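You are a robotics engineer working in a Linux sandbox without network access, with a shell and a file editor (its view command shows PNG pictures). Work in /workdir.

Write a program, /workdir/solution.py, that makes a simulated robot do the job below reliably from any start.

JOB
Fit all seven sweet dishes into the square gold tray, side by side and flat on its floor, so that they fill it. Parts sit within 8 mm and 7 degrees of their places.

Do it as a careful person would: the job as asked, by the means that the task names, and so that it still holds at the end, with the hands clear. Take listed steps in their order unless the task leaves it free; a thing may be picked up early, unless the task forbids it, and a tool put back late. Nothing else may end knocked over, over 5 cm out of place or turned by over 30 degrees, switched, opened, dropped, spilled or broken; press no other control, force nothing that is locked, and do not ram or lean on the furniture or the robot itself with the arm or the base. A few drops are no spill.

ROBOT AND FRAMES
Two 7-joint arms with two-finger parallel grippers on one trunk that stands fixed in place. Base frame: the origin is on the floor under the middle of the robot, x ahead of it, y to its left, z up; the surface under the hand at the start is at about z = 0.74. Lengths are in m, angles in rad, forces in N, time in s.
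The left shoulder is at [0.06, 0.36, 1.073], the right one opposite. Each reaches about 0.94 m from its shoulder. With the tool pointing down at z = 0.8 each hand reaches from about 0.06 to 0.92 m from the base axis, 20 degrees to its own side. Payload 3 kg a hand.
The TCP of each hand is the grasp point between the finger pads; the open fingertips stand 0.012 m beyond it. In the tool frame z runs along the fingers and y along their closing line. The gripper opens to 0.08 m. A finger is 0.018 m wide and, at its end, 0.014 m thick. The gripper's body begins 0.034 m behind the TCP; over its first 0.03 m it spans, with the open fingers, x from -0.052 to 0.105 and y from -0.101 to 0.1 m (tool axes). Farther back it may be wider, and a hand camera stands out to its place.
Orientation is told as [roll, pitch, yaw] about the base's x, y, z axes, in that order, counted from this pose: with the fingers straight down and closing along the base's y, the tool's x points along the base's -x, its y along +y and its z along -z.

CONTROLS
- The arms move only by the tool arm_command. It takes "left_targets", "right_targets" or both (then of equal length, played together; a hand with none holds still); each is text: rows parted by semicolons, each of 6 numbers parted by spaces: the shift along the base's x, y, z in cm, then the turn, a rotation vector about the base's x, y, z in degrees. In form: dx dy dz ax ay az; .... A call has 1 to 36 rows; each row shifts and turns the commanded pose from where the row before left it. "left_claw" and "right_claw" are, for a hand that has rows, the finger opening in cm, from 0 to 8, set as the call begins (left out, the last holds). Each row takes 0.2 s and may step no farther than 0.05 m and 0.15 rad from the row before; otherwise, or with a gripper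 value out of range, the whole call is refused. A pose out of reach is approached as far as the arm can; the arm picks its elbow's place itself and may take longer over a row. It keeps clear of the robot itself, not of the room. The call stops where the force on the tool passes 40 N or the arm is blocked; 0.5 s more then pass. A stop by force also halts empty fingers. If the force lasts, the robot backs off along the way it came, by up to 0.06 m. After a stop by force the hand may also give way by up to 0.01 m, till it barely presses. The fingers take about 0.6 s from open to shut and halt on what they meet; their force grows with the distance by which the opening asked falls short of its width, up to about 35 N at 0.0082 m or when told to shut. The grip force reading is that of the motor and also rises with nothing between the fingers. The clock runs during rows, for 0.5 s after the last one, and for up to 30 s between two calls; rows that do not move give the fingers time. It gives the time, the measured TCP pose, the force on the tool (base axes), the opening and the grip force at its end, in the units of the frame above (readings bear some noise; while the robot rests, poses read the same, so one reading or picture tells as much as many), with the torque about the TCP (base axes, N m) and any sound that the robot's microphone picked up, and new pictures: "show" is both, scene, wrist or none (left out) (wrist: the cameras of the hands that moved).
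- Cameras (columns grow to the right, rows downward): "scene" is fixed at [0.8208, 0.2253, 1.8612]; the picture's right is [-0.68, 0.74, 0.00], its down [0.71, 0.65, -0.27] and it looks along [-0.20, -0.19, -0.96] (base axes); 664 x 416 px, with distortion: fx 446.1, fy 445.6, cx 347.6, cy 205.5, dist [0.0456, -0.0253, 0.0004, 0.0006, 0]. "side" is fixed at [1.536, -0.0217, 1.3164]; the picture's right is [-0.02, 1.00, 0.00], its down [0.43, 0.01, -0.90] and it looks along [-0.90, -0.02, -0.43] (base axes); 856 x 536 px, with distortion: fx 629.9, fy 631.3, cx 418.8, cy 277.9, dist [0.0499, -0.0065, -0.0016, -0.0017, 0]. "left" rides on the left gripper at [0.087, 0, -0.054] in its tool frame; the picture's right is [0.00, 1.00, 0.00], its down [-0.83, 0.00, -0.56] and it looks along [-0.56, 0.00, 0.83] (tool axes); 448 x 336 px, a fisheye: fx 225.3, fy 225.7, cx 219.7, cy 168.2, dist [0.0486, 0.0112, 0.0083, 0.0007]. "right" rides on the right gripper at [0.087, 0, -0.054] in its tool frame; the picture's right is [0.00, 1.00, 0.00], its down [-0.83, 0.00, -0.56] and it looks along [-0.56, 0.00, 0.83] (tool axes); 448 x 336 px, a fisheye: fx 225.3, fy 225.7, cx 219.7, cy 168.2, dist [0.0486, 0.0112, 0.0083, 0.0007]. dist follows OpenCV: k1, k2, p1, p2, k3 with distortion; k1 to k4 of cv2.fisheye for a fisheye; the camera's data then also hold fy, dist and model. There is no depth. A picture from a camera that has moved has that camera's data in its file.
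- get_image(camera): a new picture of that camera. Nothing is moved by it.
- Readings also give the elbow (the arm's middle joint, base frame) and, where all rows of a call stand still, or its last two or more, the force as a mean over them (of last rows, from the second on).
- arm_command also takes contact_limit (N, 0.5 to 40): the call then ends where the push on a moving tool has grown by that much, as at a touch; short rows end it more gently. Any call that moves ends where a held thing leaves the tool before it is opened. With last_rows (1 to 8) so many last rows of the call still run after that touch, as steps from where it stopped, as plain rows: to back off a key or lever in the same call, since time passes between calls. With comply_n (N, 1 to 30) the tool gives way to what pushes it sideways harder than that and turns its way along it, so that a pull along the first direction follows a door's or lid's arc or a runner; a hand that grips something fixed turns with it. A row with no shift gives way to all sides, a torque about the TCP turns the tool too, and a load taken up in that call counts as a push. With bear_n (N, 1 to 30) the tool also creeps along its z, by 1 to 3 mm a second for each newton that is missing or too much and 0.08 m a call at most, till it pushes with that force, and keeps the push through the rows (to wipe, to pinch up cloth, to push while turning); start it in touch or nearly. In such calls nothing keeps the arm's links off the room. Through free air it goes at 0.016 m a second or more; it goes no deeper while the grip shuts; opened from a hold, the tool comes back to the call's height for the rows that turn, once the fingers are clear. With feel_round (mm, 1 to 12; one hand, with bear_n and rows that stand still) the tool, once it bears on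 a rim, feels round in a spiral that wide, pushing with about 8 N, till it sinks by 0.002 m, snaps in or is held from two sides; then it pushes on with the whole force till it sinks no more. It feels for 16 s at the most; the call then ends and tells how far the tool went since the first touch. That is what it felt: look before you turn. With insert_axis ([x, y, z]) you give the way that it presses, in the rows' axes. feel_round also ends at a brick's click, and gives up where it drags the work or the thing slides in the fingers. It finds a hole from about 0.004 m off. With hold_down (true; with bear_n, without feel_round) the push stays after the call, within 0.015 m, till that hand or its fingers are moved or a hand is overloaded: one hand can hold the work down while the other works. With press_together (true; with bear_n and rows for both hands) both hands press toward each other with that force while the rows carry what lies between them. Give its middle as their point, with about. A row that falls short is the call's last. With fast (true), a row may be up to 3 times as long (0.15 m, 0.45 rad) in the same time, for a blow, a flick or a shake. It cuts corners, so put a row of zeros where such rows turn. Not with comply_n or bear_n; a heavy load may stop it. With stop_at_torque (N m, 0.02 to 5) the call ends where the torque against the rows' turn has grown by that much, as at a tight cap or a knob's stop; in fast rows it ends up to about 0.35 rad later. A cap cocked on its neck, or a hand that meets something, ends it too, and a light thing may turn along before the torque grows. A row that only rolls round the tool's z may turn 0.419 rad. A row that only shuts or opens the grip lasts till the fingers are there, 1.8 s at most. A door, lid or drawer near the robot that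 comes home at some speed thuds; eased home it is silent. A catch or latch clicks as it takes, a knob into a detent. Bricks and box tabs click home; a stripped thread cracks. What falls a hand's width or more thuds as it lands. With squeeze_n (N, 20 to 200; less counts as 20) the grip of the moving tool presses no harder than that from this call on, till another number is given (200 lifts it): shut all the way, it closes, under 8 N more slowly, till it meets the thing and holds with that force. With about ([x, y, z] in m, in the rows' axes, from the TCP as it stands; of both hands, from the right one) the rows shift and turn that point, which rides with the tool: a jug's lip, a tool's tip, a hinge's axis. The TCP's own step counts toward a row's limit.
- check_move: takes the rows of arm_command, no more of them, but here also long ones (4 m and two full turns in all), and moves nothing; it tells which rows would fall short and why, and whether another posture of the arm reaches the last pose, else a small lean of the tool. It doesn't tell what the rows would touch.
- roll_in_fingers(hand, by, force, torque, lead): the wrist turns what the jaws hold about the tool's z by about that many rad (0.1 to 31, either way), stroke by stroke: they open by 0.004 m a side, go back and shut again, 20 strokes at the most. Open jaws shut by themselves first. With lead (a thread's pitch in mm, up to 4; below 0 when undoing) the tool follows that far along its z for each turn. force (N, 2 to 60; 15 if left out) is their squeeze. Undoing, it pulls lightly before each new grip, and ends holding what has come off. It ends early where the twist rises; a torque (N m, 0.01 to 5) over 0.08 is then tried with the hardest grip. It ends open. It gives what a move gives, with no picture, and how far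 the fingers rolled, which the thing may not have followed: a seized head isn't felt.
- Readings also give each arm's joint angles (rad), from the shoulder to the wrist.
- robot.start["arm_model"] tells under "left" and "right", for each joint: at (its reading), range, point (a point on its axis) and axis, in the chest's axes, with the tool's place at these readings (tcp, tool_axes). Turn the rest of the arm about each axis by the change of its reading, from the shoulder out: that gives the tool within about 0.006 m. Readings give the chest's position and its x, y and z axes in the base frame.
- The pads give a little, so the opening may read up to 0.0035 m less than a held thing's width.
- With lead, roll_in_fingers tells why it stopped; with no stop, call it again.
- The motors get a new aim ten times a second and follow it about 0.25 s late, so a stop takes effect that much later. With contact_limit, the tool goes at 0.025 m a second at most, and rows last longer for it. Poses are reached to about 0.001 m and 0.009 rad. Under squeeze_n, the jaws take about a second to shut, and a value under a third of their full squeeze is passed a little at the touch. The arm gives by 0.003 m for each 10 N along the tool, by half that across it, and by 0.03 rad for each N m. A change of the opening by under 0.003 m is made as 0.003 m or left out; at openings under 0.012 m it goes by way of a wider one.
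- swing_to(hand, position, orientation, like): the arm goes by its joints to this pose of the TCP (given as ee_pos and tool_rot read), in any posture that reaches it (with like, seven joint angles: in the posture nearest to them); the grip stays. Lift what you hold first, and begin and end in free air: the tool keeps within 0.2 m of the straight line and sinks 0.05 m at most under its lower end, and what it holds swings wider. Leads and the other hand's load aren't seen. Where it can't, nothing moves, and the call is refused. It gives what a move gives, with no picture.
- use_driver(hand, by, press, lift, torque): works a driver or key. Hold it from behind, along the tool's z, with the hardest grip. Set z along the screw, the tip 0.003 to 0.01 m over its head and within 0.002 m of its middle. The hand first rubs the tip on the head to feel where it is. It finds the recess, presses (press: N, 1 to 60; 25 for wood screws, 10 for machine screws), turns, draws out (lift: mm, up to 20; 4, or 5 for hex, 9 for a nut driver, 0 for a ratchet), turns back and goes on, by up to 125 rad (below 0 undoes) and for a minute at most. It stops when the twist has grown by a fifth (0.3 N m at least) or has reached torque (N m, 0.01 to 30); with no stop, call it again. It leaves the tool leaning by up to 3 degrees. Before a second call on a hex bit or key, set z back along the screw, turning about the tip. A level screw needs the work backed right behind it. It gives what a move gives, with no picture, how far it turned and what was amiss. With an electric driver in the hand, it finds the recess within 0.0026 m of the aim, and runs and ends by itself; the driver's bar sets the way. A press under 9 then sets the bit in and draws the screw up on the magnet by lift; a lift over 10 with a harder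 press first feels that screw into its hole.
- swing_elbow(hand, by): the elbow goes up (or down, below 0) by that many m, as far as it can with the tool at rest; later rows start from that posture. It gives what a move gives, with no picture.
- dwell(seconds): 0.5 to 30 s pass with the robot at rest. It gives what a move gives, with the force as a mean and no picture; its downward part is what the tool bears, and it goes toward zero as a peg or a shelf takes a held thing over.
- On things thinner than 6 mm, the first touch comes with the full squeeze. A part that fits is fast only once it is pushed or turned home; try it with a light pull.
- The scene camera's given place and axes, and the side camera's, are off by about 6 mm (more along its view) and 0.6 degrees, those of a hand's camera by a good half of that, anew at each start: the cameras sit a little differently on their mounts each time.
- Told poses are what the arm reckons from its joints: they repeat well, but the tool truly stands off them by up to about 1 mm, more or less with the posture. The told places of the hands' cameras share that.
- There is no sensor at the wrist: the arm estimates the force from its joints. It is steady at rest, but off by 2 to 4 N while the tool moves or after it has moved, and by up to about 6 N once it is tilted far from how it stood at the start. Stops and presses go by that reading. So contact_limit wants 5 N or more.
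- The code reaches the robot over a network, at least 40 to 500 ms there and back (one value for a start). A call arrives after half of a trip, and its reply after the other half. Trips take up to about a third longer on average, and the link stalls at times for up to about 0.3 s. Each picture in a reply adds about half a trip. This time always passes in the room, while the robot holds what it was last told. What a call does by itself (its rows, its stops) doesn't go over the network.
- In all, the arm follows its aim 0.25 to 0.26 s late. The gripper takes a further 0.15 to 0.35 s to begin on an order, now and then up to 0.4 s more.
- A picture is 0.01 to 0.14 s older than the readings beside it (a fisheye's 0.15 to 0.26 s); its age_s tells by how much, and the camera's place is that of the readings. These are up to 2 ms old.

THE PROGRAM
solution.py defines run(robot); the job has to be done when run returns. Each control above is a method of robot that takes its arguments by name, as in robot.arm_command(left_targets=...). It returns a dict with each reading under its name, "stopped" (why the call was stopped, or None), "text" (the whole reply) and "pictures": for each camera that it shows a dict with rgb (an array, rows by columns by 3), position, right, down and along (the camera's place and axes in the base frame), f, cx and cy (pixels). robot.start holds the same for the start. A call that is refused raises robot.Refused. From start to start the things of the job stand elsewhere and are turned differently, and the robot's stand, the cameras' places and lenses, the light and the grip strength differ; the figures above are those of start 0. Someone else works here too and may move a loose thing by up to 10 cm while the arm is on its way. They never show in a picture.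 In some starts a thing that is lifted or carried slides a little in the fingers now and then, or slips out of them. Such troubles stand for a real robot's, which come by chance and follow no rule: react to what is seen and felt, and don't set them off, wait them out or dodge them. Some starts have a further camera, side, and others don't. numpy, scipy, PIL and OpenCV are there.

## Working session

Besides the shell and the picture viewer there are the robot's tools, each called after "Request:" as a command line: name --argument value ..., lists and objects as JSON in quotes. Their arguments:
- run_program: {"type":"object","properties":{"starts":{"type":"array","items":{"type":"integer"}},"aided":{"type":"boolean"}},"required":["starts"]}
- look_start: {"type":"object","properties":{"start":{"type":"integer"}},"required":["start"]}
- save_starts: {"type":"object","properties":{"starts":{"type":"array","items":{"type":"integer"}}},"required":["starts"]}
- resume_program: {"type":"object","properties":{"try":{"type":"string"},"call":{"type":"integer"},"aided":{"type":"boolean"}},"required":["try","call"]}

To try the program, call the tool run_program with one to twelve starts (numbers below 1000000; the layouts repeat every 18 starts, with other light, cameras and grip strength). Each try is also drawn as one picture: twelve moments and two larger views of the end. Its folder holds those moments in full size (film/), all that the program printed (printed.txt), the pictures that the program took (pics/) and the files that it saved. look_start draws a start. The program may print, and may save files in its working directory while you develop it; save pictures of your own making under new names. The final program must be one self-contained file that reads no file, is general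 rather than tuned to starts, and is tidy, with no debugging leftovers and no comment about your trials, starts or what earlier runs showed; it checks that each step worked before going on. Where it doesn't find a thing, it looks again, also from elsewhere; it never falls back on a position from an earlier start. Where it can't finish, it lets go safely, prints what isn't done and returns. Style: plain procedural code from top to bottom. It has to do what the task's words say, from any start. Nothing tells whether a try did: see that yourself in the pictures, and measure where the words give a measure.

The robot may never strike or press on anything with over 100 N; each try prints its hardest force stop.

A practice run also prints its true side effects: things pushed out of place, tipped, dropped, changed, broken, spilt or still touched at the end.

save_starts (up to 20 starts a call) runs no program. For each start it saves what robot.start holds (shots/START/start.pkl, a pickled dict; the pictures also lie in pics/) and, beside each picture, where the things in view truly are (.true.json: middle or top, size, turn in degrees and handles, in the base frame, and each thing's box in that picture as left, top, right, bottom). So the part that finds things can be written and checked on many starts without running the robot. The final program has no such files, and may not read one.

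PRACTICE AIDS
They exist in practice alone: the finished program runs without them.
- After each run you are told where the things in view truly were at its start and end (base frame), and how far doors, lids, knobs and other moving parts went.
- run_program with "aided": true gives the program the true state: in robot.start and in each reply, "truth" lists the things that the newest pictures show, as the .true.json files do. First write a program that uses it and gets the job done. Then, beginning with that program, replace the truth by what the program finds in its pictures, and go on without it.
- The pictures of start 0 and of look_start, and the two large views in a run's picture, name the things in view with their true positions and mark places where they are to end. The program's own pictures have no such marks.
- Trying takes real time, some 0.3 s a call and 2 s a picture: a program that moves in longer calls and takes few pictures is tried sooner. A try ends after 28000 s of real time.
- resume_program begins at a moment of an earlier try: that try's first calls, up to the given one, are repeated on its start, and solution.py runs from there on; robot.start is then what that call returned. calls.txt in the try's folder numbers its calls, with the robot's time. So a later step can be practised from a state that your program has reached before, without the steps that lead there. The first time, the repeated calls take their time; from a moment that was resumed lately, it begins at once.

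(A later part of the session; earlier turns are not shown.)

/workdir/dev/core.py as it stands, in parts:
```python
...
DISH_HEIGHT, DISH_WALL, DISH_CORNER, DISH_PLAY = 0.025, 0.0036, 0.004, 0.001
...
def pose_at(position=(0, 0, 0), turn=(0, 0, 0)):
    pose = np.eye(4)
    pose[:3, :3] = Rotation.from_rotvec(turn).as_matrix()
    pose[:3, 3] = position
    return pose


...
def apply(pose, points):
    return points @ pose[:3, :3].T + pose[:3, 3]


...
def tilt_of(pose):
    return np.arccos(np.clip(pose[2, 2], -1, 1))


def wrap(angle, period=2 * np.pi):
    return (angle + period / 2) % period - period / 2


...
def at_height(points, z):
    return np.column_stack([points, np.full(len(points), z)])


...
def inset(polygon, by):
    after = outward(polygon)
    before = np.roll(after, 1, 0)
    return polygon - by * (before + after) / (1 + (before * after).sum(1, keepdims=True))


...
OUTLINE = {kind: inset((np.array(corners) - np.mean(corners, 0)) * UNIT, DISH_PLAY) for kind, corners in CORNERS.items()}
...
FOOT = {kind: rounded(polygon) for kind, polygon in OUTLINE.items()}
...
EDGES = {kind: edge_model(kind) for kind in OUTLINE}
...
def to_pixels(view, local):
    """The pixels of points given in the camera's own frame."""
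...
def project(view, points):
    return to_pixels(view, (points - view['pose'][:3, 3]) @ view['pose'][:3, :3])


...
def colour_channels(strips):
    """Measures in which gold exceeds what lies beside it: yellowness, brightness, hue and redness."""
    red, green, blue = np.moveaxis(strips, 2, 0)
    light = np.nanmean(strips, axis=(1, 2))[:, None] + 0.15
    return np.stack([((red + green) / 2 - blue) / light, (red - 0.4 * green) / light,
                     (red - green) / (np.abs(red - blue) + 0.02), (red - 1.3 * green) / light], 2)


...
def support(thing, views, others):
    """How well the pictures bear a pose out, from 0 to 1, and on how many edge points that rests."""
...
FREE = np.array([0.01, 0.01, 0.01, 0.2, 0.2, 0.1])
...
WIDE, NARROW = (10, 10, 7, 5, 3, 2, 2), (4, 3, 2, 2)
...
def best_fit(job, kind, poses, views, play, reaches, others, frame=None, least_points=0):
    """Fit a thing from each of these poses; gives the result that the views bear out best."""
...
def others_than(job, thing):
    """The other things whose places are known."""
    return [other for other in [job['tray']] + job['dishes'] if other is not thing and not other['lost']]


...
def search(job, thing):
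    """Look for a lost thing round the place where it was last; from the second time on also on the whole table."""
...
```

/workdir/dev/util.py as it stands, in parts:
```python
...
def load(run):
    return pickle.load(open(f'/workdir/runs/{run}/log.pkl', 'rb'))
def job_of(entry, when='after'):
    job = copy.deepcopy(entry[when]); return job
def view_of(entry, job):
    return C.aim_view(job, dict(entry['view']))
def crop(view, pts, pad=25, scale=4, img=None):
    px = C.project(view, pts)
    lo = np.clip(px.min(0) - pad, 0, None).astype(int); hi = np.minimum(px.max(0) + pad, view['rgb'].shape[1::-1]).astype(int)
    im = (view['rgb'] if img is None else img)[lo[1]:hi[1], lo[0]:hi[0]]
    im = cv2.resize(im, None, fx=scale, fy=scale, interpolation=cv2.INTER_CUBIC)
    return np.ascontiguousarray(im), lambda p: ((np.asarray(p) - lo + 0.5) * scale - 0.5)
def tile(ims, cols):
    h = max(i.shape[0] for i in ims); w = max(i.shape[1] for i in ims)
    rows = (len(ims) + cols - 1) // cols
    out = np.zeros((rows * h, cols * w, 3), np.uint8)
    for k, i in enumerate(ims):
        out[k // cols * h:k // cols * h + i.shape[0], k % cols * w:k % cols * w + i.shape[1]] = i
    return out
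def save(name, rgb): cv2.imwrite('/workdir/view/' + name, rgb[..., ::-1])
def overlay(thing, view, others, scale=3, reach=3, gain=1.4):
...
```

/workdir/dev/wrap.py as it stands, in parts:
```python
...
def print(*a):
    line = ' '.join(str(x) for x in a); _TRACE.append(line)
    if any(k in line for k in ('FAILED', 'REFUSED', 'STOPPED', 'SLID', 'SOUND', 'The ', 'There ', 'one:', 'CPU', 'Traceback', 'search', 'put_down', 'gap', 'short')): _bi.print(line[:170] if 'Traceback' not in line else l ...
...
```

View /workdir/view/a.png

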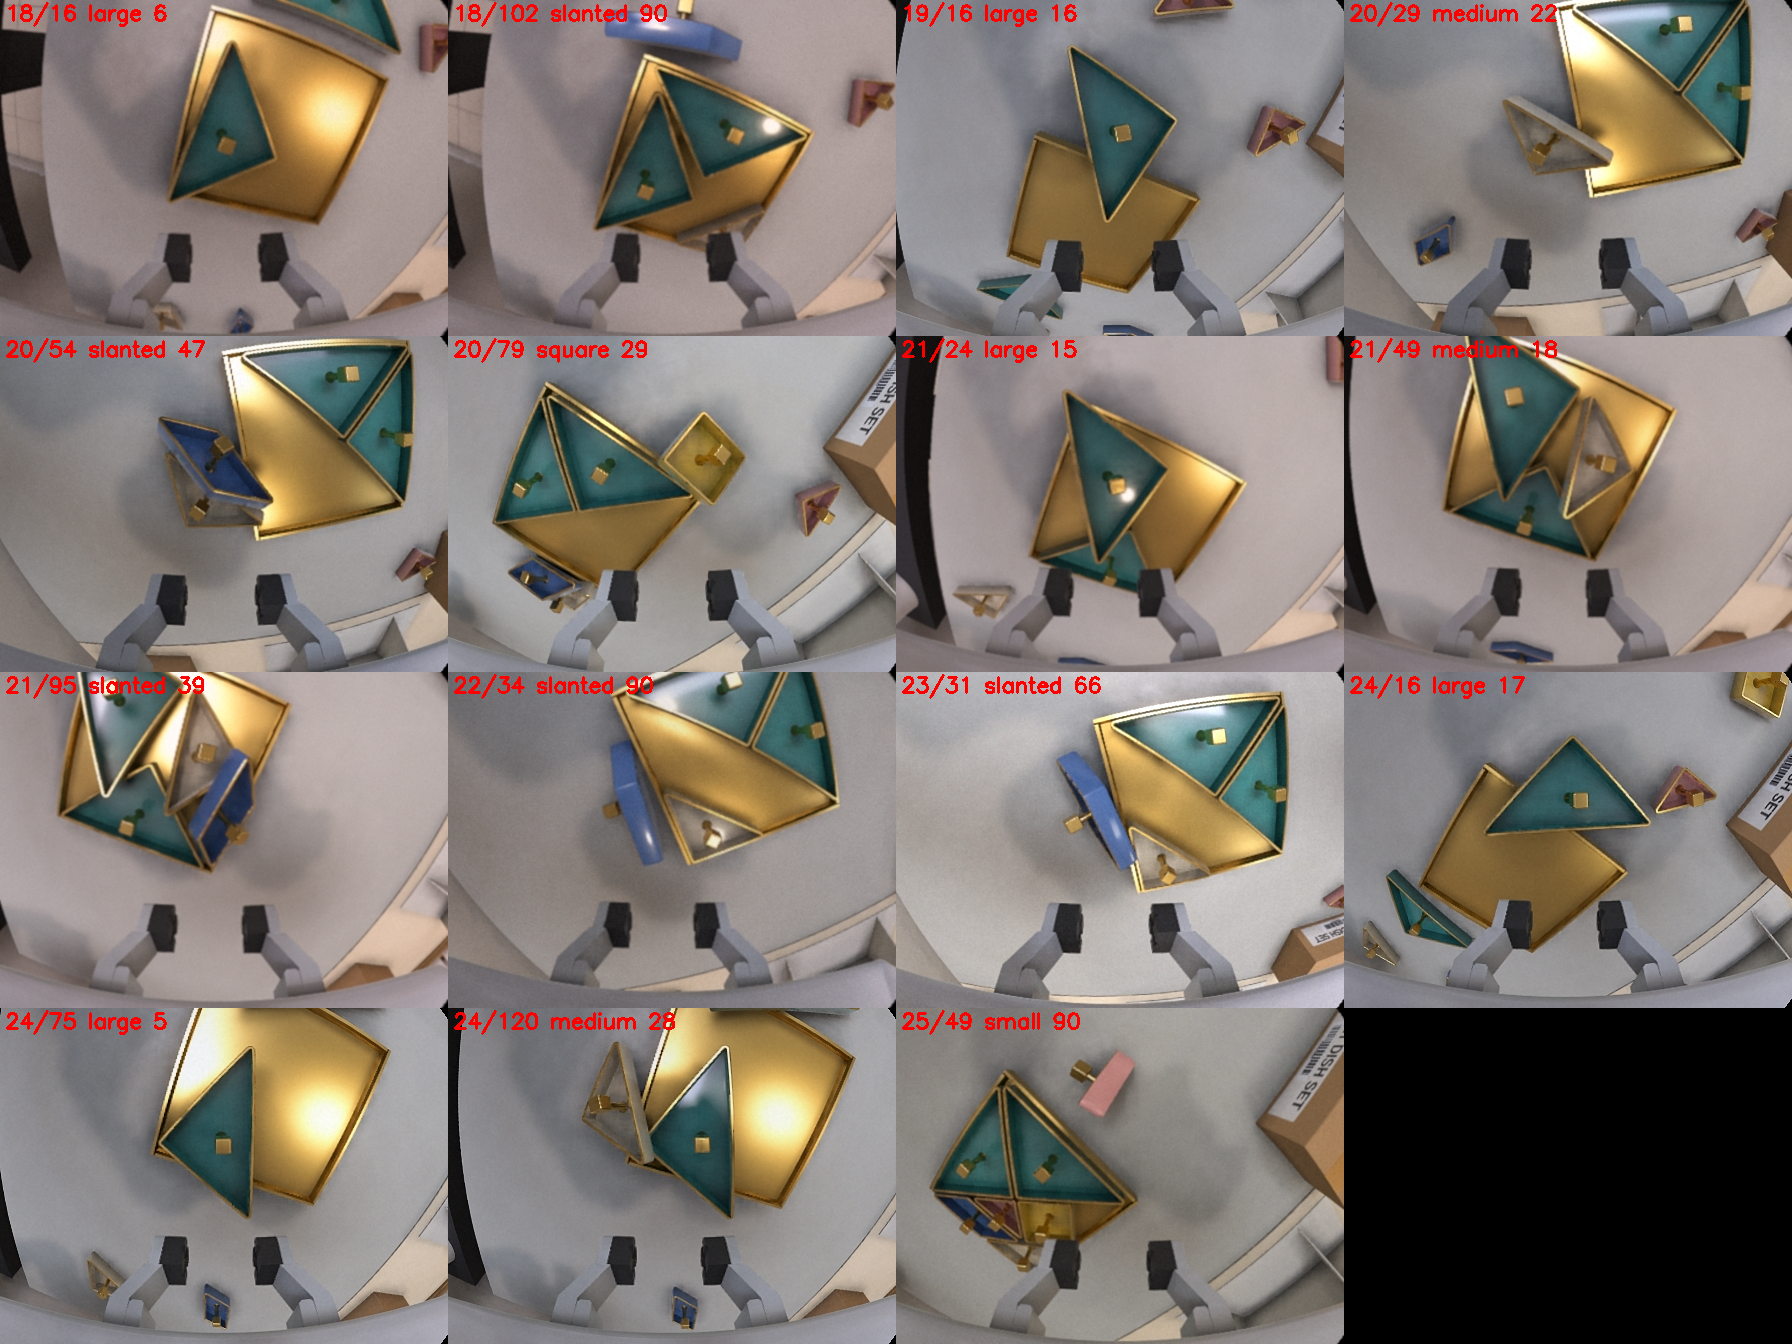

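```bash
cd /workdir/dev; cat > tumble.py <<'E'
from util import *
from core import *
HEADINGS = 16


def edge_distances(view, kind, others):
    """Per heading, each pixel's distance from an edge where gold falls off that way and no known rim runs."""
    image = cv2.GaussianBlur(view['image'], (0, 0), 0.7)
    channels = colour_channels(image.reshape(-1, 1, 3)).reshape(image.shape[:2] + (4,))
    gold = channels @ np.float32((0, 0.3, 0.5, 0) if kind == 'square' else (1, 0, 0, 0))
    fall = -np.nan_to_num(np.gradient(gold))
    edge = (np.hypot(*fall) > 0.03).astype(np.uint8)
    for other in others:
        for x, y in project(view, apply(other['pose'], EDGES[other['kind']]['point'])).round().astype(int).tolist():
            cv2.circle(edge, (x, y), 2, 0, -1)
    off = np.abs(wrap(np.arctan2(*fall) - 2 * np.pi / HEADINGS * np.arange(HEADINGS)[:, None, None]))
    distances = np.array([cv2.distanceTransform(1 - edge * (part < 0.3), cv2.DIST_L2, 3) for part in off])
    return np.where(np.isfinite(gold), distances, np.nan).astype(np.float32)


def rim_scores(kind, turns, middles, views, distances, leeway):
    """How near the rim's inner edge comes to edges in the pictures, for many poses at once."""
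    polygon = inset(OUTLINE[kind], DISH_WALL)
    rim = at_height(np.linspace(polygon, np.roll(polygon, -1, 0), 7, axis=1)[:, 1:-1].reshape(-1, 2), 0).astype(np.float32)
    axes = turns.as_matrix().astype(np.float32)
    total, count = np.zeros((2, len(axes), len(polygon)), np.float32)
    for view, distance in zip(views, distances):
        eye, camera = np.float32(view['pose'][:3, 3]), np.float32(view['pose'][:3, :3])
        rays = eye - middles.astype(np.float32)
        facing = np.flatnonzero((rays * axes[:, :, 2]).sum(1) > 0.35 * np.linalg.norm(rays, axis=1))
        pixels = to_pixels(view, (rim @ axes[facing].transpose(0, 2, 1) - rays[facing, None]) @ camera)
        x, y = pixels.reshape(len(facing), len(polygon), 5, 2).transpose(3, 0, 1, 2)
        inward = np.arctan2(x[..., :1] - x[..., -1:], y[..., -1:] - y[..., :1])
        off = distance[(inward * HEADINGS / (2 * np.pi)).round().astype(int) % HEADINGS,
                       (y + 0.5).astype(int).clip(0, distance.shape[1] - 1), (x + 0.5).astype(int).clip(0, distance.shape[2] - 1)]
        total[facing] += np.nan_to_num((1 - off / leeway).clip(0)).sum(2)
        count[facing] += np.isfinite(off).sum(2)
    sides = total / (count + 2)
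    return sides.mean(1) + sides.min(1)


def tumbled_poses(job, kind, views, others, place, seed=0, n=300000):
    """Likely poses of a dish that lies any way up near a place: the best of many guesses, refined in rounds."""
    random = np.random.default_rng(seed)
    distances = [edge_distances(view, kind, others) for view in views]
    lean = random.uniform(0, 2 * np.pi, n)
    turns = Rotation.from_euler('ZYZ', np.column_stack([lean, 1.7 * random.random(n), random.uniform(0, 2 * np.pi, n)]))
    corners = np.vstack([at_height(OUTLINE[kind], -DISH_HEIGHT), at_height(OUTLINE[kind], 0)])
    heights = job['table'] - (turns.as_matrix()[:, 2] @ corners.T).min(1) + 0.03 * random.random(n) ** 2
    middles = np.column_stack([random.normal(place[:2], 0.06, (n, 2)), heights])
    scores = rim_scores(kind, turns, middles, views, distances, 16)
    for keep, leeway in ((3000, 12), (1500, 9), (800, 7), (400, 5), (200, 4), (100, 3)):
        best = np.argsort(-scores)[:keep]
        turns, middles = turns[best], middles[best]
        for _ in range(2):
            shake = random.normal(size=(keep, 12, 6)) * leeway * np.repeat((0.0004, 0.008), 3)
            shake[:, 0] = 0
            parents = np.repeat(np.arange(keep), 12)
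            turns = Rotation.from_rotvec(shake[..., 3:].reshape(-1, 3)) * turns[parents]
            middles = middles[parents] + shake[..., :3].reshape(-1, 3)
            scores = rim_scores(kind, turns, middles, views, distances, leeway)
            best = 12 * np.arange(keep) + scores.reshape(keep, 12).argmax(1)
            turns, middles, scores = turns[best], middles[best], scores[best]
    return [pose_at(middles[i], turns[int(i)].as_rotvec()) @ pose_at((0, 0, -DISH_HEIGHT)) for i in np.argsort(-scores)[:25]]
E
cat > t_tumble.py <<'E'
from tumble import *
import tumble, re, glob, os, time
from multiprocessing import Pool
cv2.setNumThreads(1)
WORD={'large':'large','medium':'cream','slanted':'slanted','back-slanted':'slanted','square':'square','small':'small'}
def cases(prefix):
    for run in sorted(os.path.basename(p) for p in glob.glob('/workdir/runs/%s_*'%prefix)):
        T=open(f'/workdir/runs/{run}/trace.txt').read().split('\n'); L=None
        for n,l in enumerate(T):
            if 'slipped out' in l:
                L=L or load(run)
                k=int(re.search(r'look (\d+)',next(x for x in T[n:] if 'views_of' in x)).group(1))
                e=L[k]; kind=l.split()[1]; i=[i for i,d in enumerate(e['before']['dishes']) if d['lost'] and d['searches']==1 and d['kind']==kind][-1]
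                ts=[t for t in e['truth'] if WORD[kind] in t['name']]
                t=min(ts,key=lambda t:np.hypot(*(t['centre'][:2]-e['before']['dishes'][i]['pose'][:2,3])))
                m=k
                while m<len(L) and L[m]['who']=='views_of': m+=1
                if t['tilt']>2: yield run,k,i,t,L[k:m]
def one(case):
    run,k,i,t,es=case
    job=job_of(es[0],'before'); d=job['dishes'][i]; views=[view_of(e,job) for e in es]; others=others_than(job,d)
    t0=time.process_time()
    poses=tumbled_poses(job,d['kind'],views,others,d['pose'][:3,3]); t1=time.process_time()
    b=best_fit(job,d['kind'],poses,views,FREE,NARROW*2,others,least_points=60)
    if not b['support']: return '%s %d none'%(run,k),None
    F=np.vstack([at_height(FOOT[d['kind']],0)]); mid=apply(b['pose'],np.array([*(F[:,:2].min(0)+F[:,:2].max(0))/2,0.027]))
    v=max(views,key=lambda v:support(b,[v],others)[1]); im=overlay(b,v,others,scale=3)
    return '%s %d %s views %d true tilt %d: sup %.2f n %d tilt %.1f err %s  %.1fs+%.1fs'%(run,k,d['kind'],len(views),t['tilt'],b['support'],b['points'],np.degrees(tilt_of(b['pose'])),np.round((mid-t['centre'])*1000),t1-t0,time.process_time()-t1),im[:400,:400]
if __name__=='__main__':
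    f='/workdir/dev/cases_%s.pkl'%sys.argv[1]
    if not os.path.exists(f): pickle.dump(list(cases(sys.argv[1])),open(f,'wb'))
    ims=[]
    with Pool(2) as p:
        for s,im in p.imap(one,pickle.load(open(f,'rb'))):
            print(s,flush=True)
            if im is not None: ims.append(im)
    save('a.png',tile(ims,5))
E
export OMP_NUM_THREADS=1 OPENBLAS_NUM_THREADS=1; python t_tumble.py 014
```

```text
014_start18 16 large views 2 true tilt 6: sup 0.92 n 433 tilt 5.8 err [ 0.  0. -1.]  2.2s+1.5s
014_start18 102 slanted views 5 true tilt 90: sup 0.34 n 120 tilt 97.2 err [ -0. -32.  47.]  4.5s+3.1s
014_start19 16 large views 5 true tilt 16: sup 1.00 n 1357 tilt 17.1 err [-0. -1.  1.]  3.5s+4.9s
014_start20 29 medium views 5 true tilt 22: sup 0.99 n 889 tilt 23.6 err [ 1.  0. -1.]  3.5s+3.3s
014_start20 54 slanted views 5 true tilt 47: sup 0.98 n 576 tilt 47.9 err [1. 1. 1.]  4.7s+2.4s
014_start20 79 square views 5 true tilt 29: sup 0.24 n 649 tilt 65.1 err [-6. 52. 12.]  4.0s+3.7s
014_start21 24 large views 5 true tilt 15: sup 0.99 n 1013 tilt 15.6 err [-0.  1. -1.]  3.4s+3.2s
014_start21 49 medium views 5 true tilt 18: sup 0.90 n 674 tilt 18.0 err [-0.  0.  1.]  3.4s+2.4s
014_start21 95 slanted views 5 true tilt 39: sup 0.95 n 505 tilt 39.8 err [-0.  1. -0.]  4.2s+1.4s
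014_start22 34 slanted views 5 true tilt 90: sup 0.53 n 106 tilt 75.2 err [-0. 12.  8.]  4.1s+2.2s
014_start23 31 slanted views 5 true tilt 66: sup 1.00 n 234 tilt 65.9 err [ 0. -1.  2.]  4.0s+1.8s
014_start24 16 large views 2 true tilt 17: sup 1.00 n 536 tilt 17.6 err [-0. -0. -1.]  1.8s+1.4s
014_start24 75 large views 2 true tilt 5: sup 1.00 n 398 tilt 5.3 err [-0. -0.  0.]  1.9s+1.3s
014_start24 120 medium views 2 true tilt 28: sup 1.00 n 366 tilt 27.5 err [-0. -0. -2.]  1.8s+1.2s
014_start25 49 small views 5 true tilt 90: sup 0.50 n 88 tilt 106.6 err [ -27. -261.    8.]  3.5s+3.2s/workdir/dev/core.py:386: RuntimeWarning: Mean of empty slice
  light = np.nanmean(strips, axis=(1, 2))[:, None] + 0.15
/workdir/dev/core.py:386: RuntimeWarning: Mean of empty slice
  light = np.nanmean(strips, axis=(1, 2))[:, None] + 0.15
```

```bash
cd /workdir/dev; cat > t_sq.py <<'E'
from t_tumble import *
run,k,i,t,es=[c for c in pickle.load(open('cases_014.pkl','rb')) if c[1]==79][0]
job=job_of(es[0],'before'); d=job['dishes'][i]; views=[view_of(e,job) for e in es]; others=others_than(job,d)
ims=[]
for v in views[:1]+views[2:5]:
    pts=np.array(t['centre'])+0.05*np.array(list(itertools.product((-1,1),repeat=3)))
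    image=cv2.GaussianBlur(v['image'],(0,0),0.7)
    ch=colour_channels(image.reshape(-1,1,3)).reshape(image.shape[:2]+(4,))
    ims.append(crop(v,pts,0,3)[0][:330,:380])
    for c,s in zip(range(4),(1.5,1.5,3,3)):
        g=np.nan_to_num(ch[...,c]); px=project(v,np.array(t['centre'])).astype(int); m=np.median(g[px[1]-15:px[1]+15,px[0]-15:px[0]+15])
        ims.append(crop(v,pts,0,3,np.repeat(np.clip(128+(g-m)*s*128,0,255).astype(np.uint8)[...,None],3,2))[0][:330,:380])
save('a.png',tile(ims,5))
E
python t_sq.py 2>/dev/null
```

```text
(no output)
```

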